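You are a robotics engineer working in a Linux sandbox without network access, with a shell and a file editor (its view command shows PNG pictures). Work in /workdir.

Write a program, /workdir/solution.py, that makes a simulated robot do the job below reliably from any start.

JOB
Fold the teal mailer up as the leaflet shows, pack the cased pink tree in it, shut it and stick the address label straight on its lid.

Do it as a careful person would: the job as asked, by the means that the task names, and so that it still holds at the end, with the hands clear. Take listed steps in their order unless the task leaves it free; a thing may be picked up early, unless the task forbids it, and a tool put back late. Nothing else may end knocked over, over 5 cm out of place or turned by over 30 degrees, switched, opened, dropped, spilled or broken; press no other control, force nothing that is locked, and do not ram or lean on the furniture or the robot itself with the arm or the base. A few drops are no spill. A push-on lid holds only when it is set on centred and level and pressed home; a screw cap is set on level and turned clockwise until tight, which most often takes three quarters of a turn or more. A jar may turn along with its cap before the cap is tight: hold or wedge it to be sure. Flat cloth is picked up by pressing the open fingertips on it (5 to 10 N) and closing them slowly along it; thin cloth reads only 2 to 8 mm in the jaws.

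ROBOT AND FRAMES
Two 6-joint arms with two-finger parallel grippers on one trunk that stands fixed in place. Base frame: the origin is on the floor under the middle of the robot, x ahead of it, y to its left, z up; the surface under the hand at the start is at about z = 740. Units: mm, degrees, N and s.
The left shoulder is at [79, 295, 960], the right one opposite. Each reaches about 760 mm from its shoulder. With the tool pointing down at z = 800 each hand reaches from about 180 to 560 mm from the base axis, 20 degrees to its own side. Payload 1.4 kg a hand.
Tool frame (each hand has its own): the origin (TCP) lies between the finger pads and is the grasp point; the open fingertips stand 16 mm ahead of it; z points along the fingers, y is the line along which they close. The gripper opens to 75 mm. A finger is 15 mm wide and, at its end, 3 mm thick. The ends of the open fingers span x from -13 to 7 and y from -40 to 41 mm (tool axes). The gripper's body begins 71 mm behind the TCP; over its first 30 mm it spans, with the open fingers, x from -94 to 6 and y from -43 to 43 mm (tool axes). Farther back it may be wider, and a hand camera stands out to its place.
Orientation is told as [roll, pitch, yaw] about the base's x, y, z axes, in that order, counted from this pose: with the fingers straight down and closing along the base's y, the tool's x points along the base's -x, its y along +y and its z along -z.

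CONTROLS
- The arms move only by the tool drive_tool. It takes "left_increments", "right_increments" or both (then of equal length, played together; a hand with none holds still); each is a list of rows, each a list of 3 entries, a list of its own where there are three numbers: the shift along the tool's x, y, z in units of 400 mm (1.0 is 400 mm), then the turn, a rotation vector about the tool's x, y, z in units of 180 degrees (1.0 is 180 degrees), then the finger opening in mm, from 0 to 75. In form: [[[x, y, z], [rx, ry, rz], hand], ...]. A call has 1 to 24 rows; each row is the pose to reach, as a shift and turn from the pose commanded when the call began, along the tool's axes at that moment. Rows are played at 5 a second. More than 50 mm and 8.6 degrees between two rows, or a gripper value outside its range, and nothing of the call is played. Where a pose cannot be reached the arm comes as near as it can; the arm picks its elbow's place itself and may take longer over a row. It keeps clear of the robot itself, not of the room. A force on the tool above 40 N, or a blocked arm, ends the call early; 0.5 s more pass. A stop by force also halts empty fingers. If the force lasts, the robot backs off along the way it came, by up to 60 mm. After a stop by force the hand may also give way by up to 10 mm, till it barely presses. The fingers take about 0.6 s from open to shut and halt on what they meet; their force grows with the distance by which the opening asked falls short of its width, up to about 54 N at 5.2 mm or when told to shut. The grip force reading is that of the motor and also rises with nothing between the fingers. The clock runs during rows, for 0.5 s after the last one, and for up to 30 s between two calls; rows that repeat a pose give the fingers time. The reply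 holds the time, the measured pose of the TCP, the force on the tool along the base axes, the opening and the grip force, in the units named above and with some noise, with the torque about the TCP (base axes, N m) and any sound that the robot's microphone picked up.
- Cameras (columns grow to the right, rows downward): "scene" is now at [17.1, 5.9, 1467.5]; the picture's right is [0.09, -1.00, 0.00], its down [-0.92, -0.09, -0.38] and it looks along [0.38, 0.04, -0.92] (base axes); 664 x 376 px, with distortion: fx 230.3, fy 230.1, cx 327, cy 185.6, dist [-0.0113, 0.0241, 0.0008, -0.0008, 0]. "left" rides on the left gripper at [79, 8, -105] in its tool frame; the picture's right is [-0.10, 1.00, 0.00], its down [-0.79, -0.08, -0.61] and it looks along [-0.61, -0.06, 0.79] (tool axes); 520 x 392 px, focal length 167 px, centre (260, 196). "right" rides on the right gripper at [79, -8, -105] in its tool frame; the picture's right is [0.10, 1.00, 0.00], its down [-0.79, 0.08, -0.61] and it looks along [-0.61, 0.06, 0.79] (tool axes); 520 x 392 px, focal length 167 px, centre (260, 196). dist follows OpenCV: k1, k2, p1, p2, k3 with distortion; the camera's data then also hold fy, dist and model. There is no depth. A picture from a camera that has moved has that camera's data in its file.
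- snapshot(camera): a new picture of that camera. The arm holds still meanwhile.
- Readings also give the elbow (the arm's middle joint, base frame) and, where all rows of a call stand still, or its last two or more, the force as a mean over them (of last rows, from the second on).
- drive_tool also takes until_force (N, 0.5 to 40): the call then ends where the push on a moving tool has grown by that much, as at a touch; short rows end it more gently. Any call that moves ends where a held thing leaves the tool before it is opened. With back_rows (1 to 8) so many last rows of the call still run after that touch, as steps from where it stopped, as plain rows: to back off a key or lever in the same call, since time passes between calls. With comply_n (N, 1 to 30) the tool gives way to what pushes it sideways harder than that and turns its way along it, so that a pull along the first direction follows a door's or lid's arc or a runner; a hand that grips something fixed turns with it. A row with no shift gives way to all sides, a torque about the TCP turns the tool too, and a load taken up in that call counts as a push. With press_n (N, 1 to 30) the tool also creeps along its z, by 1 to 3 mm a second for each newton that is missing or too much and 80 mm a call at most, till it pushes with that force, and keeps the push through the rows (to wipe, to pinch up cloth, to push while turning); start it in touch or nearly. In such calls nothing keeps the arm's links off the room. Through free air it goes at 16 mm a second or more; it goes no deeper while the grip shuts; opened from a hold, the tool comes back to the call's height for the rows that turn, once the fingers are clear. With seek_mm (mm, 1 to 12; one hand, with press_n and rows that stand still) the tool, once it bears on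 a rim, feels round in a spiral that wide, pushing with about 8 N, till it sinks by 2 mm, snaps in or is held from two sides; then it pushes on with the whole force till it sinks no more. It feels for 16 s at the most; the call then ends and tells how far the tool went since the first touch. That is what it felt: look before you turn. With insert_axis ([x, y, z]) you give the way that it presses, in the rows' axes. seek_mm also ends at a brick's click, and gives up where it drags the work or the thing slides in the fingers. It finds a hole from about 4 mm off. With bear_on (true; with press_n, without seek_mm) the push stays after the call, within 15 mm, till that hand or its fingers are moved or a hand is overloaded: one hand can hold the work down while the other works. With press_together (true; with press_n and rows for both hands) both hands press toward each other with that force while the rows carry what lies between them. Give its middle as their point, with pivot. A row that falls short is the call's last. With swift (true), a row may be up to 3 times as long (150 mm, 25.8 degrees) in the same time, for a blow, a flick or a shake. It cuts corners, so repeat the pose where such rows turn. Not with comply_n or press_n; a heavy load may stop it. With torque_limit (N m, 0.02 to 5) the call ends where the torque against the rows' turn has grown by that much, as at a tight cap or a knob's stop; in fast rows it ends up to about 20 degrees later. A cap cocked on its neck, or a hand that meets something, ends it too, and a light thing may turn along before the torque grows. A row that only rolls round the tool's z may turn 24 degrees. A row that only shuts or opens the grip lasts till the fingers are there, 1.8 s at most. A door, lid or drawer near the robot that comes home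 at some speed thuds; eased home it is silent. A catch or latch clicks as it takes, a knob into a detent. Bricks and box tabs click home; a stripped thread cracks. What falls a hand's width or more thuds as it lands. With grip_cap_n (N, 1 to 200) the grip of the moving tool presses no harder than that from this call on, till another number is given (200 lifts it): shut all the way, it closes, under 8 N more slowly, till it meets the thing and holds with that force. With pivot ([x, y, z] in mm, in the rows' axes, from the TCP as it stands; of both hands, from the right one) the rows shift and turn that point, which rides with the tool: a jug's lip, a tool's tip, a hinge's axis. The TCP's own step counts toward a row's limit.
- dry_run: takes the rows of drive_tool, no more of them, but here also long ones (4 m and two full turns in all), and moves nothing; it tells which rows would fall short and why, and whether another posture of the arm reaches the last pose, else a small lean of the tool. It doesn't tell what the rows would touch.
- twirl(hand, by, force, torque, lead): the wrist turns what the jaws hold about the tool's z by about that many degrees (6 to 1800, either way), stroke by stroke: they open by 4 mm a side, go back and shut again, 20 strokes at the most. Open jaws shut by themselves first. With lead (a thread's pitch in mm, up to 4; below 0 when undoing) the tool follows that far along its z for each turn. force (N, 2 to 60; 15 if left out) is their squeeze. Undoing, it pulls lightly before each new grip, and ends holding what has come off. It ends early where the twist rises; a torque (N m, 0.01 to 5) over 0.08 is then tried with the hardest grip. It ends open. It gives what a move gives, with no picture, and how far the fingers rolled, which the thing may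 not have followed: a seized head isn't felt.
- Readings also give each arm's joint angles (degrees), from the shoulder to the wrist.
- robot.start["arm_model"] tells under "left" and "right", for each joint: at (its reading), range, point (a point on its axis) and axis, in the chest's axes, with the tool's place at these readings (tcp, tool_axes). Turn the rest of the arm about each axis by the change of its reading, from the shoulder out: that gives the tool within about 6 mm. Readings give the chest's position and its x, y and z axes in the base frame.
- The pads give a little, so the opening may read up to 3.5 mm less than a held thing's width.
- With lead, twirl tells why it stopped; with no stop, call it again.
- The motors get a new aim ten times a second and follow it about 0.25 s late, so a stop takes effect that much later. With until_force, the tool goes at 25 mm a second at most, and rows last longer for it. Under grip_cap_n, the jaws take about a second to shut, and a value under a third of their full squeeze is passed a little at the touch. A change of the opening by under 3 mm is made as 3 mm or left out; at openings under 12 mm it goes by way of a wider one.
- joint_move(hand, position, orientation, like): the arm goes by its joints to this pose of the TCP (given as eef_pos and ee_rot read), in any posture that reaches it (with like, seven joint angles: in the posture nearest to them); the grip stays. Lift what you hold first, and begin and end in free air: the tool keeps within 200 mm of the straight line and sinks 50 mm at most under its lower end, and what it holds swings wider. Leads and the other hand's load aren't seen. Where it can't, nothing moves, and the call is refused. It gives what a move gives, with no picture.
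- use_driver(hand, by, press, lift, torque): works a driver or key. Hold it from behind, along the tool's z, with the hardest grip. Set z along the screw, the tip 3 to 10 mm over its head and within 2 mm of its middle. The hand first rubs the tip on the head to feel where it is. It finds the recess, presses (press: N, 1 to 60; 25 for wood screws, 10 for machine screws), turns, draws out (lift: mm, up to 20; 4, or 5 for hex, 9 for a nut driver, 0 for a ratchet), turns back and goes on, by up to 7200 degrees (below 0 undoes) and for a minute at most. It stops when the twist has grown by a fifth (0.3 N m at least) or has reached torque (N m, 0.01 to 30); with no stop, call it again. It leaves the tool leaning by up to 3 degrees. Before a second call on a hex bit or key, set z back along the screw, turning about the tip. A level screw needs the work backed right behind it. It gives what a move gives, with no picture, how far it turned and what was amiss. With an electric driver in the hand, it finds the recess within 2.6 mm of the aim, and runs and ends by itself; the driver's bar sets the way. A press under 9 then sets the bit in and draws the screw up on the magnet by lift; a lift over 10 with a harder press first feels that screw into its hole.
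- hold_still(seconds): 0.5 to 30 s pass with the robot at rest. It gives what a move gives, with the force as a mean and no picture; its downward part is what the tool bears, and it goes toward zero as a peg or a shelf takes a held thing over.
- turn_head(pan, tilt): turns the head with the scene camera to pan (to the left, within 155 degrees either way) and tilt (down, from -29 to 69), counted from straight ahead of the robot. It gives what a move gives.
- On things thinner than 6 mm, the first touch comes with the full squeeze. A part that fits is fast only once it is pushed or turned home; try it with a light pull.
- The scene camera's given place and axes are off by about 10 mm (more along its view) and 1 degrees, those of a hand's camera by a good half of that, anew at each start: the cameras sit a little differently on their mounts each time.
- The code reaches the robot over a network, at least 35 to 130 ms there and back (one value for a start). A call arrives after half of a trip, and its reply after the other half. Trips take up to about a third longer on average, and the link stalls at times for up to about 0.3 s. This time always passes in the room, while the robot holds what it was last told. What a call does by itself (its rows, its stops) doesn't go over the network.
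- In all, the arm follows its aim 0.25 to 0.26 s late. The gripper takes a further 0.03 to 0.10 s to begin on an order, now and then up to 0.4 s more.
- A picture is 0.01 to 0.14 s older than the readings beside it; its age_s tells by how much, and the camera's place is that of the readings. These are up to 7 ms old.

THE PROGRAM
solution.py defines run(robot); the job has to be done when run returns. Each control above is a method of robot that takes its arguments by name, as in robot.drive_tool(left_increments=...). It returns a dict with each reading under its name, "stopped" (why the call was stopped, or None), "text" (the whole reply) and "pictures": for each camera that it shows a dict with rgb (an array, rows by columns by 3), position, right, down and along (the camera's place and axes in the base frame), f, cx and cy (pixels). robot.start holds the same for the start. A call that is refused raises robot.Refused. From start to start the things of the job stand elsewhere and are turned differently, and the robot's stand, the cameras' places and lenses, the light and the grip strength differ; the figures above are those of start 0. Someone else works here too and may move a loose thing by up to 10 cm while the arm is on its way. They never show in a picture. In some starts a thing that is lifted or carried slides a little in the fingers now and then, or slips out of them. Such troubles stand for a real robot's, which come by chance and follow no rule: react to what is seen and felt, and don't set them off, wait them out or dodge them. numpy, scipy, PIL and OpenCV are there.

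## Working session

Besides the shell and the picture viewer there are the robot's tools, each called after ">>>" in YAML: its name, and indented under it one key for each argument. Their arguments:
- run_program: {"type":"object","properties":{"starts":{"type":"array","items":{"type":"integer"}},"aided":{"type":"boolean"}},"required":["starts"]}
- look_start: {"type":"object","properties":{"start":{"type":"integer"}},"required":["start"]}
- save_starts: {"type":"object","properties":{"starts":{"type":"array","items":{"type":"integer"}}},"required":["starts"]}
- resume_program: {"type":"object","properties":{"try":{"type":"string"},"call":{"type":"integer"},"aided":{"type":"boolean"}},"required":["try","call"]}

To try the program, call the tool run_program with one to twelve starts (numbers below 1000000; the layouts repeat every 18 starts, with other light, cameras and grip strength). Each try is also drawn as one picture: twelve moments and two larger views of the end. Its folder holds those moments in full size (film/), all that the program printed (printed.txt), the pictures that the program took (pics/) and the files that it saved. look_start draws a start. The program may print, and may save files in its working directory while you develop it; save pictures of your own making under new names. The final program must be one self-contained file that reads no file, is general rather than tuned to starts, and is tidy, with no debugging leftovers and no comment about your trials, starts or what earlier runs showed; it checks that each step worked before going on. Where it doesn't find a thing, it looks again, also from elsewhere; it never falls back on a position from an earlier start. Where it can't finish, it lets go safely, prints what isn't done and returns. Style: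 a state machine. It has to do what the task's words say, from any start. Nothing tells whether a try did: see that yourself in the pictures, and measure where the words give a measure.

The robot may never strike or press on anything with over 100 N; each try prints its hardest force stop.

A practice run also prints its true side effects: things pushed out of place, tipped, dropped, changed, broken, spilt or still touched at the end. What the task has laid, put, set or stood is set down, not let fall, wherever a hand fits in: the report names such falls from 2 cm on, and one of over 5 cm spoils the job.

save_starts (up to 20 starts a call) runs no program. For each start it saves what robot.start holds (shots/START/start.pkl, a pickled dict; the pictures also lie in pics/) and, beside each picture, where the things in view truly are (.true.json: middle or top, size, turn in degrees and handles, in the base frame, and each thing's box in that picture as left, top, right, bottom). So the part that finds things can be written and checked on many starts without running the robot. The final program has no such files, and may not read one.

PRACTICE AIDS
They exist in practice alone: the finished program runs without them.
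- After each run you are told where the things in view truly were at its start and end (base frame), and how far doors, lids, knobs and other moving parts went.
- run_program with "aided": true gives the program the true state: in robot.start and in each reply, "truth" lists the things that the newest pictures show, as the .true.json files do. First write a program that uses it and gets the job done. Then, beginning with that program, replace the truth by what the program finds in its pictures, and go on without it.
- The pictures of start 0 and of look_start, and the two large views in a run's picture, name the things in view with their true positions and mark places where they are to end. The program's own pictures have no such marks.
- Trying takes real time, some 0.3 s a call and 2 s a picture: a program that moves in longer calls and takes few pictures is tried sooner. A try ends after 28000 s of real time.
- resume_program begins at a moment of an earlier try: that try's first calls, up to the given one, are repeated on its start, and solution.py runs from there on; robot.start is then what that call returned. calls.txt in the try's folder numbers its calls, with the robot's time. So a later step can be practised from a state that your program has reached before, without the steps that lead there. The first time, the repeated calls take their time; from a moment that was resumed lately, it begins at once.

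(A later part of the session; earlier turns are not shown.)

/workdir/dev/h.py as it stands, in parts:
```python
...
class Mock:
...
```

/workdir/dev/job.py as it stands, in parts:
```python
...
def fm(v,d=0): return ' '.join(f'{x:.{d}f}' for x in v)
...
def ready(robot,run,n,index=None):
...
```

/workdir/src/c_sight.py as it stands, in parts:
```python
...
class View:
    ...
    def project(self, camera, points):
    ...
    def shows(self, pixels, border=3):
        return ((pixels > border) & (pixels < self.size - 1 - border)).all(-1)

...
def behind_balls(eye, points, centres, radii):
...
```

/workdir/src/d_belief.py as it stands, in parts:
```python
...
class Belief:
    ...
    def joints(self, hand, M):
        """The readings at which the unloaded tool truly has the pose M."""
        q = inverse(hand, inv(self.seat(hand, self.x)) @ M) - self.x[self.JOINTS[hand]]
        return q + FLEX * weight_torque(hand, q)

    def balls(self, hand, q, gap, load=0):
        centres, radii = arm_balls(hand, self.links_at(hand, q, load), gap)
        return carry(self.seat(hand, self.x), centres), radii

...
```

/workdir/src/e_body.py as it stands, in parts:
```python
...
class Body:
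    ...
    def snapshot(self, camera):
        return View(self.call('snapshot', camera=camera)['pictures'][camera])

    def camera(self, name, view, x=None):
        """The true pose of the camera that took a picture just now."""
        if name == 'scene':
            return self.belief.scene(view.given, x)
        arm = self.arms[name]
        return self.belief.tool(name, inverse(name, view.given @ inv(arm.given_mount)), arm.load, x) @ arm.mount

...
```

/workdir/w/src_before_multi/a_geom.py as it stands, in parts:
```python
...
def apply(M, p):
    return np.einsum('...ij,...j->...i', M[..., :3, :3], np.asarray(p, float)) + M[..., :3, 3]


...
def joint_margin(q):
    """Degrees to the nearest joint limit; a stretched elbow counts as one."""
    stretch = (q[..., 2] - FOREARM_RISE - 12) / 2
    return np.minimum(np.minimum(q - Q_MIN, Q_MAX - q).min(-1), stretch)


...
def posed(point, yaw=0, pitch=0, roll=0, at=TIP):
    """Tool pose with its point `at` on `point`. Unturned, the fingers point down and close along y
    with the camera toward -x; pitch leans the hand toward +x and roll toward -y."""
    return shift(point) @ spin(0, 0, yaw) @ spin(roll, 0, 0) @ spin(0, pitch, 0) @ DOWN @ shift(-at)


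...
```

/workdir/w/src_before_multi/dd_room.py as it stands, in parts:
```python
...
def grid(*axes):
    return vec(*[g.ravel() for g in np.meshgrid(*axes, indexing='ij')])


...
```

```bash
cd /workdir; cat src/c_sight.py src/dd_room.py
```

```text
from scipy.linalg import block_diag
from scipy.optimize import least_squares
from b_mailer import *

# ---------------------------------------------------------------------------
# Pictures
# ---------------------------------------------------------------------------


class View:
    """A picture with its lens, the pose given for its camera, and its colours balanced."""

    def __init__(self, picture):
        self.given = shift(picture['position'])
        self.given[:3, :3] = np.c_[picture['right'], picture['down'], picture['along']]
        self.focal = np.array([picture['f'], picture.get('fy', picture['f'])])
        self.centre = np.array([picture['cx'], picture['cy']])
        self.lens = picture.get('dist', (0, 0, 0, 0, 0))
        rgb = np.asarray(picture['rgb'], np.float32)
        self.size = np.array(rgb.shape[1::-1])
        top, spread = rgb.max(2), np.ptp(rgb, axis=2)
        grey = rgb[(spread < 0.3 * top) & (top > 70) & (top < 240)]
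        if len(grey) > 2000:
            rgb = rgb / np.median(grey / grey.mean(1, keepdims=True), 0)
        self.rgb, self.light = rgb, rgb.mean(2)
        self.teal = rgb[..., 1:].mean(2) - rgb[..., 0]

    def project(self, camera, points):
        p = apply(inv(camera), points)
        x, y = np.moveaxis(p[..., :2] / np.maximum(p[..., 2:], 1e-3), -1, 0)
        k1, k2, p1, p2, k3 = self.lens
        r = np.minimum(x * x + y * y, 4)
        k = 1 + k1 * r + k2 * r * r + k3 * r ** 3
        return self.centre + self.focal * vec(x * k + 2 * p1 * x * y + p2 * (r + 2 * x * x),
                                              y * k + 2 * p2 * x * y + p1 * (r + 2 * y * y))

    def shows(self, pixels, border=3):
        return ((pixels > border) & (pixels < self.size - 1 - border)).all(-1)

    def across(self, camera, points, tangents, outward):
        """Pixels of points on a rim, and the rim's outward normals in the picture."""
        u = self.project(camera, points)
        t = unit(self.project(camera, points + 0.1 * tangents) - u)
        n = vec(t[:, 1], -t[:, 0])
        scale = 10 * ((self.project(camera, points + 0.1 * outward) - u) * n).sum(1)
        return u, n * np.sign(scale)[:, None], np.maximum(abs(scale), 1e-3)


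def sample(image, pixels):
    pixels = np.clip(pixels, -1e4, 1e4).astype(np.float32)
    return cv2.remap(image, pixels[..., 0], pixels[..., 1], cv2.INTER_LINEAR, borderMode=cv2.BORDER_REPLICATE)


def profiles(image, pixels, normals, offsets):
    """The image along each normal, smoothed along the rim."""
    line = pixels[:, None] + normals[:, None] * offsets[:, None]
    side = vec(-normals[:, 1], normals[:, 0])[:, None]
    return sum(sample(image, line + k * side) for k in (-1, 0, 1)) / 3


def fall(profile):
    """How much a profile of half-pixel steps drops at each of them."""
    drop = np.zeros_like(profile)
    drop[:, 2:-2] = (profile[:, :-4] + profile[:, 1:-3] - profile[:, 3:-1] - profile[:, 4:]) / 2
    return drop


def peak(values, best, offsets):
    rows, best = np.arange(len(best)), best.clip(1, len(offsets) - 2)
    a, b, c = (values[rows, best + k] for k in (-1, 0, 1))
    return offsets[best] + np.clip(0.25 * (a - c) / np.minimum(a - 2 * b + c, -1e-6), -0.5, 0.5)


# ---------------------------------------------------------------------------
# Where a hand's camera sits, from the outline of its fingers
# ---------------------------------------------------------------------------

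FINGER_BACK = np.array([(-53, 23), (-44, 19.5), (-32, 14.7), (-20, 9.7), (-10, 6), (-2, 4.8), (5, 3.6),
                        (12, 2.4), (16, 1.7)]).T
FINGER_SLOPE = np.array([(-32, -43.6), (-20, -35.5), (-10, -29.5), (0, -23), (8, -17.1), (14, -10.6)]).T


def finger_outline(gap):
    """Points on the fingers' outline as the camera sees it, with tangents and outward directions."""
    rows, half = [], 0.52 * gap
    for s in (1, -1):
        for z in np.arange(14, -50, -2.0):
            below, here, above = np.interp([z - 0.5, z, z + 0.5], *FINGER_BACK)
            rows.append([(6 + (16 - z) / 64, s * (half + here), z), (0, s * (below - above), -1), (0, s, 0)])
        rows += 6 * [[(6, s * (half + 0.85), 16), (0, 1, 0), (0, 0, 1)]]
        if gap > 60:
            rows += [[(np.interp(z, *FINGER_SLOPE), s * half, z), (-1, 0, -1), (-1, 0, 0)]
                     for z in np.arange(10, -30, -2.0)]
            rows += [[(x, s * (half + 23), -62), (1, 0, 0), (0, 0, -1)] for x in np.arange(4, -15, -2.0)]
    return np.array(rows, float).transpose(1, 0, 2)


def fit_mount(nominal, shots):
    """The camera's true pose on the tool, and the share of the outline that agrees with it."""
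    def attempt(d):
        for reach in (12, 8, 5, 3, 2, 2):
            offsets, found = np.arange(-reach - 2, reach + 2.1, 0.5), []
            for view, gap in shots:
                points, tangents, outward = finger_outline(gap)
                u, n, _ = view.across(nominal @ nudge(d), points, tangents, outward)
                rise = -fall(profiles(view.light, u, n, offsets))
                edge = u + n * peak(rise, rise.argmax(1), offsets)[:, None]
                found.append((view, points, edge, n, rise.max(1) > 20))

            def misses(d):
                return np.concatenate([np.where(seen, ((view.project(nominal @ nudge(d), p) - edge) * n).sum(1), 9)
                                       for view, p, edge, n, seen in found])

            d = least_squares(lambda d: np.r_[misses(d), d[3:] / 0.4], d, loss='cauchy',
                              f_scale=max(0.3, reach / 8), max_nfev=12).x
        return np.mean(abs(misses(d)) < 0.7), nominal @ nudge(d)

    share, mount = max((attempt(np.array([0, 0, z, 0, 0, 0.0])) for z in (-12, 0, 12)), key=lambda a: a[0])
    return mount, share


# ---------------------------------------------------------------------------
# Fitting the mailer's rims to a picture
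# ---------------------------------------------------------------------------

def ray_entry(planes, eye, rays):
    """Where rays enter a convex body, in ray lengths (inf for a miss), and by which plane."""
    slope = rays @ planes[:, :3].T
    t = -(planes[:, 3] + planes[:, :3] @ eye) / np.where(slope == 0, 1e-12, slope)
    inward, leave = np.where(slope < 0, t, -np.inf), np.where(slope >= 0, t, np.inf).min(1)
    enter = inward.max(1)
    return np.where((enter < leave) & (leave > 0), enter, np.inf), inward.argmax(1)


def first_card(frames, eye, points):
    """Along rays through points: distance (1 at the point), the panel met, and if by a face."""
    depth, which, face = np.full(len(points), np.inf), np.full(len(points), -1), np.zeros(len(points), bool)
    for i, (panel, M) in enumerate(zip(PANELS, frames)):
        t, plane = ray_entry(panel.planes, apply(inv(M), eye), (points - eye) @ M[:3, :3])
        nearer = t < depth
        depth[nearer], which[nearer], face[nearer] = t[nearer], i, plane[nearer] < 2
    return depth, which, face


def behind_balls(eye, points, centres, radii):
    rays, offsets = unit(points - eye), centres - eye
    outside = norm(offsets) > radii + 8
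    offsets, radii = offsets[outside], radii[outside]
    along = rays @ offsets.T
    return ((along > 0) & (along < norm(points - eye)[:, None] + radii)
            & (norm(offsets) ** 2 - along ** 2 < (radii + 2) ** 2)).any(1)


class Rims:
    """The rims that a camera, posed in the mailer's frame, ought to show: steps from teal to something else,
    and lines where a cut edge looks thin and has teal on both sides."""

    def __init__(self, view, camera, folds, balls):
        self.view, self.camera, self.frames = view, camera, folded(folds)
        eye, M = camera[:3, 3], self.frames[RIM_PANEL]
        middle, face = apply(M, RIM + (0, 0, CARD / 2)), M[:, :3, 2]
        outward, rays = np.einsum('nij,nj->ni', M[:, :3, :3], RIM_NORMAL), unit(middle - eye)
        tangent = np.cross(face, outward)
        aside = np.cross(tangent, rays)
        u, n, scale = view.across(camera, middle, tangent, unit(aside))
        k = np.flatnonzero(view.shows(u) & (apply(inv(camera), middle)[:, 2] > 20) & (norm(aside) > 0.3))
        k = k[~behind_balls(eye, middle[k], *balls)]
        middle, face, pixel, panel = middle[k], face[k], unit(aside[k]) / scale[k, None], RIM_PANEL[k]
        cut, slant = (outward[k] * rays[k]).sum(1) < 0, (face * unit(pixel)).sum(1)
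        sides = np.array([-1, 1])[:, None, None]
        corners = middle + face * CARD / 2 * np.where(cut, sides[..., 0] * np.sign(slant),
                                                      -np.sign((face * rays[k]).sum(1)))[..., None]
        probes = np.stack([corners + 2.2 * sides * pixel, corners - 1.1 * sides * pixel])
        depth, which, teal = (a.reshape(2, 2, -1) for a in first_card(self.frames, eye, probes.reshape(-1, 3)))
        lit, width = teal[0] & ((which[0] == panel) | (depth[0] > 0.99)), cut * abs(slant) * CARD * scale[k]
        line = lit.all(0) & (0.35 < width) & (width < 2) & ~RIM_ON_CREASE[k] & ~RIM_IN_SLOT[k]
        step = (lit & ~line & (depth[1] > np.where(RIM_ON_CREASE[k], 9, 0.97))
                & (~teal[1] | RIM_IN_SLOT[k] & (scale[k] > 0.6) & (which[0] == panel)))
        chosen = np.vstack([step, line])
        self.points = np.concatenate([corners, middle[None]])[chosen]
        self.normals = np.stack([n[k], -n[k], n[k]])[chosen]
        self.panel, self.is_line = np.tile(panel, (3, 1))[chosen], chosen.nonzero()[0] == 2
        self.pixels = view.project(camera, self.points)

    def jacobian(self, about):
        """Pixels that each sample moves outward as the camera is nudged, and as the creases turn."""
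        slope = vec(*[100 * ((self.view.project(self.camera, self.points + 0.01 * e) - self.pixels)
                             * self.normals).sum(1) for e in np.eye(3)])
        creases = [np.cross(self.points - apply(M, panel.pivot), slope) @ (M[:3, :3] @ panel.axis)
                   for panel, M in zip(PANELS, self.frames)]
        return (np.c_[-slope, -np.radians(np.cross(self.points - about, slope))],
                np.radians(vec(*creases)) * RIDES_ON[self.panel])

    def search(self, reach):
        """Offsets to the nearest clear step or line, and where there is one."""
        if not len(reach):
            return reach, reach > 0
        offsets = np.arange(-np.ceil(reach.max()) - 4, np.ceil(reach.max()) + 4.1, 0.5)
        teal, light = (profiles(image, self.pixels, self.normals, offsets)
                       for image in (self.view.teal, self.view.light))
        share, inside = teal / np.maximum(light, 12), np.roll(teal, 4, 1)
        banks = np.minimum(np.roll(share, 4, 1), np.roll(share, -4, 1))
        outside = np.minimum(np.roll(teal, -2, 1), np.roll(teal, -4, 1))
        lines = self.is_line[:, None]
        signal = np.where(lines, (np.roll(share, 4, 1) + np.roll(share, -4, 1)) / 2 - share, fall(teal))
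        strength = np.where(lines, 3 * signal / np.maximum(banks, 0.1), 2 * signal / np.maximum(inside, 1))
        clear = np.where(lines, (banks > 0.4) & (share < 0.88 * banks),
                         (inside > np.maximum(0.4 * np.roll(light, 4, 1), 8)) & (outside < 0.62 * inside))
        clear &= ((signal >= np.roll(signal, 1, 1)) & (signal > np.roll(signal, -1, 1)) & (strength > 0.3)
                  & (abs(offsets) <= reach[:, None]))
        score = clear * np.minimum(strength, 1) * np.exp(-1.4 * (offsets / reach[:, None]) ** 2)
        return peak(signal, score.argmax(1), offsets), score.max(1) > 0


class Shot:
    """A picture, its camera's pose in the mailer's frame, and balls that hide things; some ride with the camera."""

    def __init__(self, view, camera, centres, radii, riding):
        self.view, self.camera, self.centres, self.radii, self.riding = view, camera, centres, radii, riding
        self.about = apply(camera, (0, 0, 120))

    def rims(self, change, folds):
        moved = nudge(change, self.about)
        centres = np.where(self.riding[:, None], apply(moved, self.centres), self.centres)
        return Rims(self.view, moved @ self.camera, folds, (centres, self.radii))


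class Fit:
    """The change of the crease angles and of each camera's pose that best explains the pictures."""

    def __init__(self, shots, folds, prior, rounds=8):
        self.shots, self.change, doubt, known = shots, np.zeros(len(prior)), prior, inv(prior)
        for _ in range(rounds):
            self.folds, self.moves = folds + self.change[:len(folds)], self.change[len(folds):].reshape(-1, 6)
            self.rims = [shot.rims(move, self.folds) for shot, move in zip(shots, self.moves)]
            parts = [rims.jacobian(shot.about + move[:3]) for rims, shot, move in zip(self.rims, shots, self.moves)]
            cameras, creases = zip(*parts)
            J = np.c_[np.vstack(creases), block_diag(*cameras)]
            reach = np.clip(2.5 * np.sqrt((J @ doubt * J).sum(1)), 2, 45)
            reaches = np.split(reach, np.cumsum([len(rims.panel) for rims in self.rims]))
            offset, found = map(np.concatenate, zip(*[rims.search(r) for rims, r in zip(self.rims, reaches)]))
            step = np.zeros(len(prior))
            for narrow in (0.6, 0.36, 0.24, 0.15, 0.12, 0.12):
                width = np.maximum(reach * narrow, 0.6)
                weight = found / (1 + ((offset - J @ step) / width) ** 2) ** 2 / (4 * width ** 2)
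                information = (J.T * weight) @ J + known
                step = np.linalg.solve(information, (J.T * weight) @ offset - known @ self.change)
            self.change, self.spread = self.change + step, inv(information)
            doubt = 3 * self.spread + 0.3 * doubt
        self.panel = np.concatenate([rims.panel for rims in self.rims])
        self.agrees = found & (abs(offset - J @ step) < 1.2)
        self.share, self.merit = self.agrees.sum() / max(len(self.agrees), 1), merit(self.agrees)
        self.good = self.share > 0.55 and self.agrees.sum() > 30

    def suspects(self, loose):
        """Those of the loose creases whose panels are not seen where they should be, the worst first."""
        agree, ought = (np.bincount(self.panel, weights, len(PANELS)) for weights in (self.agrees, None))
        lack = (0.6 * ought - agree) * loose
        return [i for i in np.argsort(-lack) if lack[i] > 3]

    def scan(self, crease):
        """The angle of one crease at which most rims agree with the pictures."""
        def worth(angle):
            folds = np.where(np.arange(len(PANELS)) == crease, angle, self.folds)
            rims = [shot.rims(move, folds) for shot, move in zip(self.shots, self.moves)]
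            return merit(np.concatenate([r.search(np.full(len(r.panel), 3.0))[1] for r in rims]))

        return max(np.arange(max(self.folds[crease] - 60, -12), min(self.folds[crease] + 61, 125), 5), key=worth)


def merit(agrees):
    return agrees.sum() - 0.7 * (~agrees).sum()


def top_view(view, camera, image, cells, height=TABLE):
    """An image laid flat on a level plane, and where the picture covers it."""
    pixels = view.project(camera, vec(cells[..., 0], cells[..., 1], height))
    return sample(image, pixels), view.shows(pixels, 1)


def find_mailer(view, camera, folds, balls, guess=(380, 0, 0), reach=180):
    """Pose of the mailer: its outline, as the camera casts it on the table, is tried at every place and turn."""
    cell, half, eye = 5.0, 70, camera[:3, 3]
    cells = vec(*np.meshgrid(np.arange(-200, 1050, cell), np.arange(-700, 700, cell), indexing='ij'), TABLE)
    share, covered = top_view(view, camera, view.teal / np.maximum(view.light, 20), cells)
    unseen = ~covered | (cells[..., 0] < 185) | behind_balls(eye, cells.reshape(-1, 3), *balls).reshape(covered.shape)
    evidence = np.where(unseen, 0, np.where(share > 0.4, 1, -1)).astype(np.float32)
    frames, best = folded(folds), (-np.inf, guess)
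    for turns in (np.arange(-reach, reach, 4), np.arange(-8, 9, 2)):
        x, y, middle = best[1]
        for yaw in middle + turns:
            stencil = np.zeros(2 * [2 * half + 1], np.uint8)
            for panel, M in zip(PANELS, on_table(x, y, yaw) @ frames):
                rays = carry(M, panel.corners) - eye
                corners = (eye + rays * (TABLE - eye[2]) / rays[:, 2:] - (x, y, 0))[:, 1::-1] / cell + half
                cv2.fillConvexPoly(stencil, np.rint(16 * corners).astype(np.int32), 1, shift=4)
            stencil = 2.0 * stencil - cv2.dilate(stencil, np.ones((7, 7), np.uint8))
            score = cv2.matchTemplate(evidence, stencil.astype(np.float32), cv2.TM_CCORR) / abs(stencil).sum()
            i, j = np.unravel_index(score.argmax(), score.shape)
            best = max(best, (score[i, j], np.r_[cells[i + half, j + half, :2], yaw]), key=lambda b: b[0])
    return on_table(*best[1])
from contextlib import contextmanager
from functools import cached_property
from scipy import ndimage
from d_belief import *

# ---------------------------------------------------------------------------
# The other things on the table
# ---------------------------------------------------------------------------

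CASE = np.array([100.0, 52.0, 41.0])
LABEL, LABEL_HEIGHT = np.array([86.0, 56.0]), 75.0


def grid(*axes):
    return vec(*[g.ravel() for g in np.meshgrid(*axes, indexing='ij')])


def outline(half_x, half_y, z, count=8):
    t = np.linspace(-0.9, 0.9, count)
    return np.vstack([grid(t * half_x, (-half_y, half_y), [z]), grid((-half_x, half_x), t * half_y, [z])])


class Tints:
    """Maps of how much each pixel of a picture has of a quality."""

    def __init__(self, view):
        self.view = view
        self.red, self.green, self.blue = np.moveaxis(view.rgb / np.maximum(view.light, 25)[..., None], 2, 0)

    @cached_property
    def pink(self):
        return np.clip(np.minimum(4 * (self.red - self.green), 8 * (self.blue - self.green) + 0.8), 0, 1)

    @cached_property
    def brown(self):
        return np.clip(np.minimum(3 * (self.red - self.blue) - 0.3, 8 * (self.green - self.blue)), 0, 1)

    @cached_property
    def teal(self):
        return np.clip(4 * (np.minimum(self.green, self.blue) - self.red) - 0.4, 0, 1)

    @cached_property
    def gaudy(self):
        """Coloured, but neither teal nor green."""
        return np.clip(5 * (np.maximum(self.red, self.blue - 0.2) - np.minimum(self.green, self.blue)) - 0.8, 0, 1)

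    @cached_property
    def bright(self):
        """The logarithm of the brightness; teal does not count as dark."""
        return np.log(self.view.light + 1.5 * np.maximum(self.view.teal - 8, 0) + 10)

    @cached_property
    def line(self):
        """Darker than both its sides."""
        around = cv2.morphologyEx(self.view.light, cv2.MORPH_CLOSE, np.ones((7, 7), np.uint8))
        return np.clip(2 * (1 - self.view.light / np.maximum(around, 20)), 0, 1)


class Pattern:
    """How a thing looks: parts of (tint, weight, points in its frame), and the score that makes it sure."""

    def __init__(self, enough, *parts):
        self.enough, self.parts = enough, parts

    def score(self, tints, camera, poses):
        total = 0
        for tint, weight, points in self.parts:
            pixels = tints.view.project(camera, carry(poses, points))
            values = ndimage.map_coordinates(getattr(tints, tint), pixels.T[::-1], order=1, mode='nearest')
            total = total + weight * values.mean(0) - (~tints.view.shows(pixels, 0)).mean(-1) * 0.3
        return total

    def find(self, tints, camera, spots, step=(8, 8, 10)):
        """The best pose on the table near any of the spots (x, y, yaw), or None."""
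        if not len(spots):
            return None
        scores = np.concatenate([self.score(tints, camera, on_table(*part.T))
                                 for part in np.array_split(spots, 1 + len(spots) // 5000)])
        best = spots[np.argsort(scores)[-12:]]
        around = grid(*3 * [(0, -1, 1)]) * step
        for scale in np.repeat((0.5, 0.25, 0.12, 0.05), 3):
            tries = best[:, None] + scale * around
            scores = self.score(tints, camera, on_table(*tries.reshape(-1, 3).T)).reshape(len(best), -1)
            best = tries[np.arange(len(best)), scores.argmax(1)]
        return on_table(*best[scores.max(1).argmax()]) if scores.max() > self.enough else None


def label_edges(reach):
    return [('bright', 0.5, outline(*(LABEL / 2 - reach), LABEL_HEIGHT)),
            ('bright', -0.5, outline(*(LABEL / 2 + reach), LABEL_HEIGHT))]


TREE = Pattern(1.0, ('pink', 0.8, grid((14, 24, 34), (-10, 0, 10), [24])),
               ('brown', 0.8, grid((-37, -31), (-10, 0, 10), [22])), ('line', 1.2, outline(48.5, 24.5, 3, 12)),
               ('gaudy', -1.5, outline(62, 40, 20)), ('gaudy', -0.7, grid((-15, -5), (-14, 14), [22])))
FEEDER = Pattern(0.6, *label_edges(4), ('bright', 0.5, grid((-30, 0, 30), (-15, 15), [LABEL_HEIGHT])),
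                 ('bright', -0.25, grid((58, 88), (-45, 0, 45), [LABEL_HEIGHT])),
                 ('bright', -0.25, grid((0, 30), (-45, 45), [LABEL_HEIGHT])),
                 ('teal', -1, outline(55, 40, LABEL_HEIGHT)))
LABEL_ON_FEEDER = Pattern(0.4, *label_edges(1.2), *label_edges(3))
TREE_IN_MAILER = Pattern(0.5, *TREE.parts[:2])
LABEL_ON_LID = Pattern(0.8, ('teal', -1, outline(*(LABEL / 2 - 3), WALL)), ('teal', 1, outline(*(LABEL / 2 + 3), WALL)))
LEAFLET = Pattern(0.6, ('bright', 1, grid([5], np.linspace(-200, 200, 21), [3])),
                  ('bright', -1, grid([-6], np.linspace(-200, 200, 21), [0])),
                  ('teal', 0.4, grid((30, 40), (90, 105, 120), [45])),
                  ('teal', 0.4, grid((25, 45), (-65, -85, -140), [45])),
                  ('teal', -2, grid((-5, 5), np.linspace(-200, 200, 21), [3])),
                  ('teal', -1, grid((30, 40), (-190, -20, 20, 190), [45])))


def block(pose, low, high):
    """The planes that bound a box."""
    return np.c_[np.vstack([np.eye(3), -np.eye(3)]), np.r_[-np.array(high), low]] @ inv(pose)


def find_tree(view, camera):
    tints, cells = Tints(view), grid(np.arange(150, 800, 7.0), np.arange(-450, 560, 7.0), [TABLE + 24])
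    pixels = view.project(camera, cells)
    seen = view.shows(pixels) & (apply(inv(camera), cells)[:, 2] > 20)
    crowns = cells[seen & (sample(cv2.blur(tints.pink, (5, 5)), pixels[None])[0] > 0.3), None]
    yaws = np.arange(0, 360, 10)
    return TREE.find(tints, camera, vec(crowns[..., 0] - 24 * cosd(yaws), crowns[..., 1] - 24 * sind(yaws),
                                        yaws).reshape(-1, 3))


def find_feeder(view, camera):
    return FEEDER.find(Tints(view), camera, grid(np.arange(220, 760, 10.0), np.arange(-520, 520, 10.0),
                                                 np.arange(-60, 61, 15)))


def find_leaflet(view, camera):
    return LEAFLET.find(Tints(view), camera, grid(np.arange(520, 860, 6.0), np.arange(-240, 241, 20.0),
                                                  np.arange(-30, 31, 2)), (6, 20, 2))


FINDERS = {'tree': find_tree, 'feeder': find_feeder, 'leaflet': find_leaflet}


class Room:
    """What stands on the table, from a picture of the scene. Things that were not found are None."""

    CELL = 4.0
    AXES = np.arange(0, 900, CELL), np.arange(-800, 800, CELL)

    def __init__(self, view, camera):
        tints = Tints(view)
        self.tree, self.feeder, self.leaflet = (find(view, camera) for find in FINDERS.values())
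        xs, ys = self.AXES
        cells = grid(xs, ys, [TABLE]).reshape(len(xs), len(ys), 3)
        brown, teal, gaudy = (top_view(view, camera, image, cells)[0] for image in (tints.brown, tints.teal, tints.gaudy))
        middle = (abs(cells[..., 1]) < 300) & (teal < 0.3)
        floor = ((brown > 0.3) & middle).sum(1) > 0.6 * middle.sum(1)
        self.edge = max([185.0, *xs[floor & (xs < 450)]])
        clutter = (gaudy > 0.3) & (cells[..., 0] > self.edge + 8) & (cells[..., 0] < 760)
        if self.tree is not None:
            clutter &= (abs(apply(inv(self.tree), cells)[..., :2]) > CASE[:2] / 2 + 22).any(-1)
        low = ndimage.binary_opening(ndimage.binary_closing(clutter, np.ones((2, 2))), np.ones((5, 5)))
        tall = ndimage.binary_opening(clutter & (brown > 0.3), np.ones((16, 12)))
        self.clutter = [(self.CELL * ndimage.distance_transform_edt(~mask) - 4, TABLE + height)
                        for mask, height in ((low, 68), (tall, 220)) if mask.any()]

    @contextmanager
    def without(self, name):
        """A thing that a hand goes for is no obstacle meanwhile."""
        pose = getattr(self, name)
        setattr(self, name, None)
        try:
            yield pose
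        finally:
            setattr(self, name, pose)

    def obstacles(self, points):
        """Distance of points from the things on the table."""
        bodies = []
        if self.feeder is not None:
            bodies += [block(self.feeder, (-22, -60, 0), (102, 60, 77)), block(self.feeder, (-45, -30, 68), (0, 30, 77))]
        if self.leaflet is not None:
            bodies.append(block(self.leaflet @ spin(0, 33, 0), (-3, -230, -99), (300, 230, 420)))
        if self.tree is not None:
            bodies.append(block(self.tree, (-52, -28, 0), (52, 28, 42)))
        result = np.full(points.shape[:-1], 999.0)
        for planes in bodies:
            result = np.minimum(result, beyond(planes, points))
        i, j = ((points[..., k] - axis[0]).clip(0, np.ptp(axis)) / self.CELL + 0.5 for k, axis in enumerate(self.AXES))
        for field, top in self.clutter:
            beside = field[i.astype(int), j.astype(int)].clip(0)
            result = np.minimum(result, np.sqrt(beside ** 2 + (points[..., 2] - top).clip(0) ** 2))
        return result
```

```bash
cd /workdir; cat dev/job.py dev/h.py dev/y2.py dev/mall.sh dev/mk.py dev/build.py
```

```text
"logging wrapper round the whole job"
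from h import *
import h, l_job, traceback
from l_job import *
VERB[0]=0
def ypr(M): return Rotation.from_matrix((M@DOWN)[...,:3,:3]).as_euler('ZXY',degrees=True)[...,[0,2,1]].round().astype(int).tolist()
def mock(b): return getattr(b.robot.r,'mock',0) is True
def wrapm(cls,name,post=None,pre=None):
    f=getattr(cls,name)
    def g(s,*a,**k):
        t=time.time()
        if pre: pre(s,*a)
        r=f(s,*a,**k)
        if post: post(s,r,time.time()-t,*a)
        return r
    setattr(cls,name,g)
wrapm(Mover,'best_spot',lambda s,r,t,*a:print('  spot',SPOTS[r],f'{t:.0f}s'))
wrapm(Mover,'arrange',lambda s,p,t,*a:print('  use',p.hand[0]+p.side[0],f'{p.slack:.0f}',ypr(p.local[[1,-1]]),*(('hold',p.holder.path.touching[0],f'{p.holder.slack:.0f}') if p.holder else ()),'at',spot(s.belief.box).round(),f'{t:.0f}s'))
wrapm(Mover,'advance',lambda s,r,t,B:print('  advance',s.robot.n,len(B),r,spot(s.belief.box).round(),f'{t:.0f}s'))
wrapm(CaseHandler,'move_case',lambda s,r,t,P:print('  case to',spot(P).round(),s.robot.truth.get('cased pink tree',{}).get('centre')))
def wrench(b,h,point):
    "force and moment that the tool exerts at a point, from the joints' deflection"
    a=b.arms[h]; L=levers(h,a.q,apply(forward(h,a.q),point)); L2=[levers(h,a.q,apply(forward(h,a.q),point)+1000*e)-L for e in np.eye(3)]
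    return np.linalg.solve(np.c_[L,np.stack([L2[1][:,2],L2[2][:,0],L2[0][:,1]],1)],a.load)
def fm(v,d=0): return ' '.join(f'{x:.{d}f}' for x in v)
def st(b,h):
    at=b.arms[h].contact; I=inv(b.belief.box); M=I@b.tool(h); A=I@b.aim(h); w=wrench(b,h,at); R=I[:3,:3]
    return f"{b.robot.n} {h[0]} [{fm(apply(M,at),1)}] err [{fm(apply(M,at)-apply(A,at),1)}] rot [{fm(rotvec(M@inv(A)))}] F [{fm(R@w[:3])}] gap {b.arms[h].gap:.0f}>{b.arms[h].opening} {b.robot.last[h+'_grasp_force']:.0f}N"
def log(*a):
    with open('log.txt','a') as f: print(*a,file=f)
_play=Body.play; WATCH=[]; ECHO=[0]
def play(s,tracks,*a,**k):
    fr=sys._getframe(1); names=[]
    while fr and len(names)<2:
        if fr.f_code.co_name not in ('go','move','grip','follow','braced','g','<lambda>'): names.append(fr.f_code.co_name)
        fr=fr.f_back
    try: return _play(s,tracks,*a,**k)
    finally:
        if not mock(s):
            for h in tracks:
                t=st(s,h)+' '+'<'.join(names); log(t)
                if ECHO[0] and names[0] not in('travel','settle'): print(t)
            if names[0] not in('travel','settle'):
                for c in WATCH: s.snapshot(c)
Body.play=play
def spy(b,hand,point,direction,dist=(90,130,170),avoid=None):
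    "put a hand where its camera sees a point of the mailer from about a direction"
    P=apply(b.belief.box,point); D=unit(b.belief.box[:3,:3]@np.array(direction,float)); rng=np.random.default_rng(0); N=40000
    d=unit(D+.35*rng.normal(size=(N,3))); T=posed((0,0,0),rng.uniform(-180,180,N),rng.uniform(-75,75,N),rng.uniform(-75,75,N))
    C=T@b.arms[hand].mount; r=rng.choice(dist,N); T=shift(P+d*r[:,None]-C[:,:3,3])@T; C=T@b.arms[hand].mount
    u=apply(inv(C),P); x,y=u[:,0]/u[:,2],u[:,1]/u[:,2]; q=b.belief.joints(hand,T)
    k=np.flatnonzero((u[:,2]>0)&(abs(x)<1.2)&(y>-.95)&(y<.6)&((y<-.3)|(abs(x)>.7))&(joint_margin(q)>4))
    cl=b.clearance(hand,q[k],75).min(-1)
    if avoid: cl=np.minimum(cl,(ball_distance(b.belief.balls(hand,q[k],75)[0],*avoid)-RADII).min(-1)-10)
    k=k[cl>12]; k=k[np.argmax(d[k]@D-r[k]/1000)]; print('spy',d[k]@D,r[k]); b.travel(hand,T[k],75)
def line(b):
    R=b.robot; T=R.truth; B=b.belief; out=[]
    tru={short(n):t['now'] for n,t in T.items() if 'now' in t and n in R.fresh}
    for p,a,l in zip(PANELS,B.folds,B.locked):
        n=short(p.name); t=tru.get(n); old=SEEN.get(n,(0,0))
        if abs(a-old[0])>3 or t is not None and abs(t-old[1])>3: out.append(f"{n} {'?' if t is None else round(t)}/{a:.0f}"); SEEN[n]=(a,old[1] if t is None else t)
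    m=T.get('teal mailer') if 'teal mailer' in R.fresh else None
    return ' '.join(out)+(f" | box {m['centre'][0]:.0f} {m['centre'][1]:.0f} {wrap(m['yaw']+90):.0f}"+(f" TILT {m['tilt']}" if m['tilt']>1 else '') if m else ' |')+' est '+' '.join(f'{v:.0f}' for v in spot(B.box))
SEEN={}; STOP=[None]
class Halt(BaseException): pass
def logged(state):
    w=state.work
    def g(b):
        if state.name==STOP[0]: save(b); raise Halt
        n,t=b.robot.n,time.time(); save(b); r='TROUBLE'
        try: r=w(b); return r
        finally:
            log('##',b.robot.n,state.name,r)
            if b.robot.n>n or r is not True: print(f'{n}-{b.robot.n} [{b.index}] {state.name}: {r} |',line(b),f'{time.time()-t:.0f}s',flush=True)
    state.work=g
for s in STATES: logged(s)
def save(b):
    if mock(b): return
    R=b.robot; b.robot=None; pickle.dump(b,open(f'ck{R.n}.pkl','wb')); b.robot=R
def go(b,stop=None):
    STOP[0]=stop
    try: b.run()
    except Halt: print('halt',b.robot.n)
def resume(robot,run,n,index=None,stop=None):
    b=ready(robot,run,n,index); go(b,stop); return b
def ready(robot,run,n,index=None):
    b=load(robot,run,n)
    if run<'096': B=b.belief; B.anchor=B.anchor@nudge(B.x[B.BOX]); B.x[B.BOX]=0
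    if not isinstance(b,Job): b.__class__=Job; b.failures=Counter(); b.doubts=[]
    b.failures=Counter(); b.clicks=getattr(b,'clicks',0)
    if not hasattr(b.belief,'locked'): b.belief.locked=np.arange(len(PANELS))==0
    for a in b.arms.values(): a.held=getattr(a,'held',np.zeros((0,4)))
    if getattr(b,'room',None) is None:
        _,name,v,_,_=pickle.load(open(glob.glob(f'/workdir/runs/{run}*/scene1.pkl')[0],'rb')); b.room=Room(v,b.camera(name,v))
    if index is not None: b.index=index if isinstance(index,int) else [s.name for s in STATES].index(index)
    if mock(b):
        b.see=lambda n,c:b.room.tree; b.seek=lambda n:True; b.see_label=lambda:b.room.feeder
        b.packed=lambda:b.room.tree is None or norm((inv(b.belief.box)@b.room.tree)[:2,3])<20
        b.label_on_lid=lambda c=iter([False]+9*[True]):next(c)
        f=Hands.close_side; 
        for s in STATES:
            if getattr(s,'act',None) is f: s.act=lambda j,p:f(j,p) or True
    return b
def run(robot): go(Job(Logged(robot)))
"development harness: logging, checkpoints, truth"
import sys,pickle,os,time,glob,copy; sys.path[:0]=['/workdir/src','/workdir/dev']
from e_body import *
import e_body
np.set_printoptions(precision=1,suppress=True,linewidth=220)
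class Logged:
    def __init__(s,robot,n=0): s.r=robot; s.n=n; s.start=robot.start; s.Refused=robot.Refused; s.truth={}; s.last=robot.start; s.note(robot.start); s.t0=time.time(); s.fresh=[]
    def note(s,r):
        s.fresh=[t['name'] for t in r.get('truth',[])]+(s.fresh if r.get('pictures') and s.__dict__.get('seen') else []); s.seen=bool(r.get('pictures'))
        for t in r.get('truth',[]): s.truth[t['name']]=t
    def __getattr__(s,k):
        f=getattr(s.r,k)
        def g(**a):
            s.n+=1; r=f(**a); s.note(r)
            if 'time_s' in r: s.last=r
            for l in r['text'].split('\n'):
                if any(w in l for w in('reach','sound','heard','click','thud')): print('  !!',s.n,l[:200])
            if r.get('stopped'): print('  STOP',s.n,r['stopped'])
            return r
        return g
def short(n): return n.replace('teal mailer ','').replace('left ','L').replace('right ','R').replace(' wall','').replace('wall ','').replace(' flap','').replace('lid wing','wing').replace('front ear','fear').replace('back ear','bear')
def tr(b,tag=''):
    R=b.robot; T=R.truth; B=b.belief
    est={short(p.name):a for p,a in zip(PANELS,B.folds)}
    tru={short(n):(t['now'],n in R.fresh) for n,t in T.items() if 'now' in t}
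    if ONLY: print(R.n,tag,'|',*[f"{n} {tru[n][0]:.0f}" for n in ONLY if n in tru],*([] if not (m:=T.get('teal mailer')) else [f"box {m['centre'][0]:.0f} {m['centre'][1]:.0f} {wrap(m['yaw']+90):.0f} t{m['tilt']}"])); return
    s=' '.join(f"{n} {tru[n][0]:.0f}/{a:.0f}" if tru.get(n,(0,0))[1] else f"{n} ?/{a:.0f}" for n,a in est.items() if max(abs(tru[n][0]) if tru.get(n,(0,0))[1] else 0,abs(a))>2.5)
    m=T.get('teal mailer') if 'teal mailer' in R.fresh else None
    print(R.n,tag,'|',s,'|',(f"box {m['centre']} {wrap(m['yaw']+90):.0f} tilt {m['tilt']}" if m else ''),'est',spot(B.box))
def tip(b,h,tag='',at=TIP):
    M=inv(b.belief.box)@b.tool(h); A=inv(b.belief.box)@b.aim(h); r=b.robot.last
    print(b.robot.n,tag,h[0],'tip',apply(M,at),'err',apply(M,at)-apply(A,at),'F',np.array(r.get(h+'_mean force',r[h+'_ft_force'])),'gap',r[h+'_finger_gap'],r[h+'_grasp_force'])
def draw(fit,z=2):
    ims=[]; k=0
    for r in fit.rims:
        im=cv2.resize(r.view.rgb[...,::-1].clip(0,255).astype(np.uint8),None,fx=z,fy=z,interpolation=cv2.INTER_CUBIC)
        for u,g,l in zip(r.pixels,fit.agrees[k:],r.is_line): cv2.circle(im,tuple(int(v) for v in (u+.5)*z),1 if z>1 else 0,((255,255,255) if l else (0,255,255)) if g else (255,0,255) if l else (0,0,255),-1)
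        k+=len(r.panel); ims.append(np.pad(im,((0,392*z-len(im)),(0,0),(0,0))))
    return np.hstack(ims)
_look=Body.look
def look(s,*cameras,guesses=(),views=None):
    R=s.robot
    if not isinstance(R,Logged): return _look(s,*cameras,guesses=guesses,views=views)
    if getattr(R.r,'mock',0) is True: return NoFit()
    views=views or {c:s.snapshot(c) for c in cameras}
    room=s.room; s.robot=s.room=None; pickle.dump((s,None,views,R.truth,R.fresh,list(guesses)),open(f'fit{R.n:03d}.pkl','wb')); s.robot=R; s.room=room
    t=time.process_time(); f=_look(s,guesses=guesses,views=views)
    cv2.imwrite(f'fit{R.n:03d}.jpg',draw(f))
    with open('log.txt','a') as o: print(R.n,'LOOK',*views,f'{f.share:.2f}',f.agrees.sum(),f'{time.process_time()-t:.1f}s',errs(s.belief,R.truth,R.fresh),file=o)
    if f.share<.6: print('   fit',R.n,*views,f'{f.share:.2f}',f.agrees.sum())
    return f
def errs(B,T,fresh,least=3):
    tru={short(n):t['now'] for n,t in T.items() if 'now' in t and n in fresh}
    return ' '.join(f"{n} {'?' if t is None else round(t)}/{a:.0f}" for p,a in zip(PANELS,B.folds) for n in [short(p.name)] for t in [tru.get(n)] if max(abs(a),abs(t or 0))>least)+' box '+' '.join(f'{v:.0f}' for v in spot(B.box))
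VERB=[1]
Body.look=look
def mark(b,tag=''):
    if getattr(b.robot.r,'mock',0) is True: return
    R=b.robot; b.robot=None; pickle.dump(b,open(f'ck{R.n}.pkl','wb')); b.robot=R; print('## mark',R.n,tag,f"t={R.last.get('time_s',0):.0f} real={time.time()-R.t0:.0f}")
def load(robot,run,n):
    f=glob.glob(f'/workdir/runs/{run}*/ck{n}.pkl')+glob.glob(f'/workdir/runs/{run}*/fit{n:03d}.pkl'); b=pickle.load(open(f[0],'rb'))
    if isinstance(b,tuple): b=b[0]
    b.robot=Logged(robot,n); return b
Arm.contact=TIP
class Refused(Exception): pass
class Mock:
    "perfectly tracking robot without pictures"
    Refused=Refused; mock=True; case=False
    def __init__(s): s.start=pickle.load(open('/workdir/shots/8/start.pkl','rb')); s.t=0; s.rows=[]; s.b=None; s.cmd={h:Arm(h,s.start).command for h in SIDE}; s.gap={h:75 for h in SIDE}
    def reply(s):
        r={'time_s':s.t,'stopped':None,'text':''}
        for h in SIDE:
            M=s.cmd[h]
            if s.b and norm(s.b.arms[h].force)>0: M=forward(h,s.b.arms[h].goal)
            r.update({h+'_eef_pos':M[:3,3],h+'_ee_rot':Rotation.from_matrix((M@DOWN)[:3,:3]).as_euler('xyz',degrees=True),h+'_finger_gap':max(s.gap[h],50 if s.case else 2.2),h+'_ft_force':[0,0,0],h+'_grasp_force':0})
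        return r
    def hold_still(s,seconds): s.t+=seconds; return s.reply()
    def turn_head(s,**k): return s.reply()
    def snapshot(s,camera):
        p=dict(s.start['pictures'][camera])
        if camera in SIDE:
            C=s.cmd[camera]@Arm(camera,s.start).given_mount; p.update(position=C[:3,3],right=C[:3,0],down=C[:3,1],along=C[:3,2])
        return {'pictures':{camera:p},'text':''}
    def drive_tool(s,**k):
        if 'grip_cap_n' in k: s.case=k['grip_cap_n'] in (18,14)
        for h in SIDE:
            R=k.get(h+'_increments')
            if not R: continue
            assert len(R)<=24
            M=np.array([s.cmd[h]@shift(np.array(r[0])*400)@spin(np.array(r[1])*180) for r in R]); q=inverse(h,M)
            c,rad=arm_balls(h,q,np.array([r[2] for r in R])); d=((c@PLATE[:,:3].T+PLATE[:,3]).max(-1)-rad).min()
            if s.b:
                cl=s.b.clearance(h,s.b.arms[h].goal,R[-1][2])
                if cl[1:3].min()<-2 or cl[4]<-8: print('  MOCK clear',h,cl)
            if joint_margin(q).min()<1.5 or d<3: print('  MOCK limit',h,joint_margin(q).min().round(1),'plate',d.round(1),q[joint_margin(q).argmin()])
            s.cmd[h]=M[-1]; s.gap[h]=R[-1][2]
        s.t+=.2*len(R or k.get('left_increments'))+.5; return s.reply()
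class NoFit:
    share=1.;good=True;agrees=np.ones(99,bool);rims=None;change=np.zeros(23);gain=np.zeros((59,23));prior=spread=np.eye(23)
    def support(s,n): return 50,50
_load=load
def load(robot,run,n):
    b=_load(robot,run,n)
    if getattr(robot,'mock',0) is True: robot.b=b; robot.cmd={h:b.arms[h].command for h in SIDE}
    return b
def sol(mod): open('/workdir/solution.py','w').write(f"import sys; sys.path.insert(0,'/workdir/dev')\nfrom {mod} import run\n")
def upgrade(b,cls): b.__class__=cls; return b
def snap(b,tag=''): b.snapshot('scene'); tr(b,tag)
ONLY=[]

_vi=View.__init__
def vi(s,p): _vi(s,p); s.pic=p
View.__init__=vi
View.__getstate__=lambda s:{'pic':s.pic} if hasattr(s,'pic') else s.__dict__
View.__setstate__=lambda s,d:vi(s,d['pic']) if len(d)==1 else s.__dict__.update(d)
from job import *
def trial(b,plan,press,cap,inw,hand='left'):
    print('--',press,cap,inw)
    arm=b.arms[hand]; width=57.6
    def pose(roll,h,short,gap):
        return b.belief.box@shift(-59+short,70,CARD+h+2.5*sind(roll))@posed((0,0,0),-90,-1,-roll,finger_corner(1,gap))
    b.approach(plan)
    b.settle(hand,pose(-2.5,8,16,75)); b.go(hand,pose(-2.5,0,16,75)); b.bear(hand,press)
    b.grip(hand,0,rest=4,grip_cap_n=7); out=[]
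    for i,r in enumerate((-2.5,-2.5,1,4,7,10,13,16,20,24,28,34,40)):
        g=arm.opening; s=max(1.04*g+3-width,0); P=pose(r,0,s,g)
        F=pressing(press)+inw*P[:3,1]
        try: b.braced(hand,P,0,F,plan.holder,turn=2.5,**({'grip_cap_n':cap,'rest':3} if i==1 else {}))
        except Slip: out.append('slip'); break
        b.snapshot(hand); T=b.robot.truth['teal mailer front wall']['now']; I=inv(b.belief.box)@b.tool(hand)
        out.append(f"r{r}: x {apply(I,finger_corner(1,arm.opening))[0]:.1f} z {apply(I,finger_corner(-1,arm.opening))[2]:.1f}/{apply(I,finger_corner(1,arm.opening))[2]:.1f} g{arm.opening} {b.robot.last[hand+'_grasp_force']:.0f}N w{T} {b.robot.truth['teal mailer left outer wall']['centre'][0]} F {fm(inv(b.belief.box)[:3,:3]@wrench(b,hand,arm.contact)[:3])}")
        if arm.opening<45 or r>3 and T<1: break
    print(*out,sep='\n')
    b.braced(hand,b.tool(hand),arm.opening,(0,0,0),plan.holder); b.grip(hand,75,rest=1,grip_cap_n=200); b.go(hand,[shift(0,0,10)@b.tool(hand),plan.poses[0]]); b.belief.expect_box(None,2,1)
    b.snapshot(hand); return b.robot.truth['teal mailer front wall']['now']>5
def run(robot):
    b=ready(robot,'094_start7',192)
    S=STATES[5]; S.holds=[fingertip_hold]; plan=b.cast(S.options(b.belief.folds),b.belief.box,-3); print(plan.hand,plan.ways[0],apply(plan.holder.local[1],TIP))
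    b.hold(plan.holder)
    trial(b,plan,16,12,8) or trial(b,plan,16,14,12)
    b.park('left'); b.leave(plan.holder)
#!/bin/bash
# the job on the mock robot for the calibrated layouts
cd /workdir/dev
for L in "$@"; do python3 mk.py 049_start$L $(ls ../runs/049_start$L/ck*.pkl | grep -o 'ck[0-9]*' | tr -d ck) 2 > ../w/m$L.txt 2>&1; done
"python3 mk.py RUN N INDEX [stop]: the job on the mock robot from a checkpoint"
from job import *
a=sys.argv; os.makedirs('/tmp/mock',exist_ok=True); os.chdir('/tmp/mock')
resume(Mock(),a[1],int(a[2]),int(a[3]) if len(a)>3 else None,a[4] if len(a)>4 else None)
"join the sources into one self-contained solution.py"
import re,sys
ORDER='a_geom b_mailer c_sight d_belief dd_room e_body f_plan g_paths h_hands j_mover i_case k_label l_job'.split()
imports,parts=set(),[]
for m in ORDER:
    lines=open(f'/workdir/src/{m}.py').read().split('\n')
    body=[]
    for l in lines:
        if re.match(r'(import|from) ',l):
            if l.split()[1] not in ORDER: imports.add(l)
        else: body.append(l)
    parts.append('\n'.join(body).strip('\n'))
def merged(ls):
    plain=sorted(l for l in ls if l.startswith('import')); froms={}
    for l in ls:
        if l.startswith('from'):
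            m,n=re.match(r'from (\S+) import (.*)',l).groups(); froms.setdefault(m,set()).update(n.split(', '))
    return plain+[f"from {m} import {', '.join(sorted(n))}" for m,n in sorted(froms.items())]
third=[l for l in imports if re.search(r'cv2|numpy|scipy',l)]
head=open('/workdir/src/head.txt').read().strip('\n')
text=head+'\n\n'+'\n'.join(merged(imports-set(third)))+'\n\n'+'\n'.join(merged(third))+'\n\n'+'\n\n\n'.join(parts)+'\n'
open(sys.argv[1] if len(sys.argv)>1 else '/workdir/solution.py','w').write(text); print(len(text.split('\n')),'lines')
```

```bash
cd /workdir/dev; cat > t52.py <<'E'
from job import *
b=ready(Mock(),'049_start0',42,2)
pts=grid(np.arange(200,640,40),np.arange(-220,381,40),(742,800,860))
core=grid(np.arange(280,520,30),np.arange(-80,241,30),(742,800))
sv=b.snapshot('scene'); sc=b.camera('scene',sv)
for hand,s in SIDE.items():
    v=b.snapshot(hand); res=[]
    for x,y,z,yaw,pitch,roll in grid((260,300,340),(400,440,480),(980,1020),(-45,-25,0,25),(-20,0,20),(-45,-30,-15,0)):
        P=posed((x,y*s,z),yaw*s,pitch,roll*s); q=b.belief.joints(hand,P); m=joint_margin(q)
        if m<15: continue
        C=P@b.arms[hand].mount; balls=b.belief.balls(hand,q,75)
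        ok=v.shows(v.project(C,core))&(apply(inv(C),core)[:,2]>20)&~behind_balls(C[:3,3],core,*balls)
        hid=behind_balls(sc[:3,3],pts,*balls).mean()
        res.append((ok.mean()-3*hid,ok.mean(),hid,m,x,y,z,yaw,pitch,roll,*q))
    res.sort(reverse=True)
    print(hand); 
    for r in res[:8]: print(fm(r[:3],2),fm(r[3:]))
    P=posed((300,430*s,1020),25*s,-20); q=b.belief.joints(hand,P); print('old',behind_balls(sc[:3,3],pts,*b.belief.balls(hand,q,75)).mean(),q)
E
python3 t52.py
```

```text
left
1.00 1.00 0.00 22 340 400 980 0 -20 -15 -28 4 98 66 67 -23
1.00 1.00 0.00 20 300 400 980 0 -20 -15 -33 -3 104 68 66 -28
1.00 1.00 0.00 19 340 480 980 -25 -20 0 -34 9 90 69 72 -58
1.00 1.00 0.00 17 300 440 980 0 -20 -15 -39 3 98 71 65 -35
1.00 1.00 0.00 17 260 400 980 0 -20 -15 -38 -9 110 71 66 -34
1.00 1.00 0.00 16 260 400 1020 0 -20 0 -28 -17 105 72 80 -26
0.99 0.99 0.00 23 340 400 980 -25 -20 0 -21 -0 101 65 75 -44
0.99 0.99 0.00 21 340 440 980 -25 -20 0 -28 4 96 67 73 -51
old 0.0 [-27.2  -7.4  98.4  67.5  88.1  -1.8]
right
1.00 1.00 0.00 20 340 400 980 -25 -20 0 -25 -0 102 68 76 -46
1.00 1.00 0.00 18 340 440 980 -25 -20 0 -32 4 97 70 74 -53
1.00 1.00 0.00 16 300 440 980 -25 -20 0 -36 -3 104 72 74 -58
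1.00 1.00 0.00 15 340 480 980 -25 -20 0 -38 9 91 73 73 -60
0.99 0.99 0.00 18 300 400 980 -25 -20 0 -28 -8 109 70 75 -50
0.98 0.98 0.00 16 300 400 980 0 -20 -15 -36 -3 106 72 67 -30
0.91 0.91 0.00 18 340 400 980 0 -20 -15 -32 4 99 70 68 -25
0.82 0.82 0.00 21 260 400 980 0 -20 0 -31 -18 117 67 81 -28
old 0.0 [-30.7  -7.5  99.9  71.3  89.2  -3.7]
```

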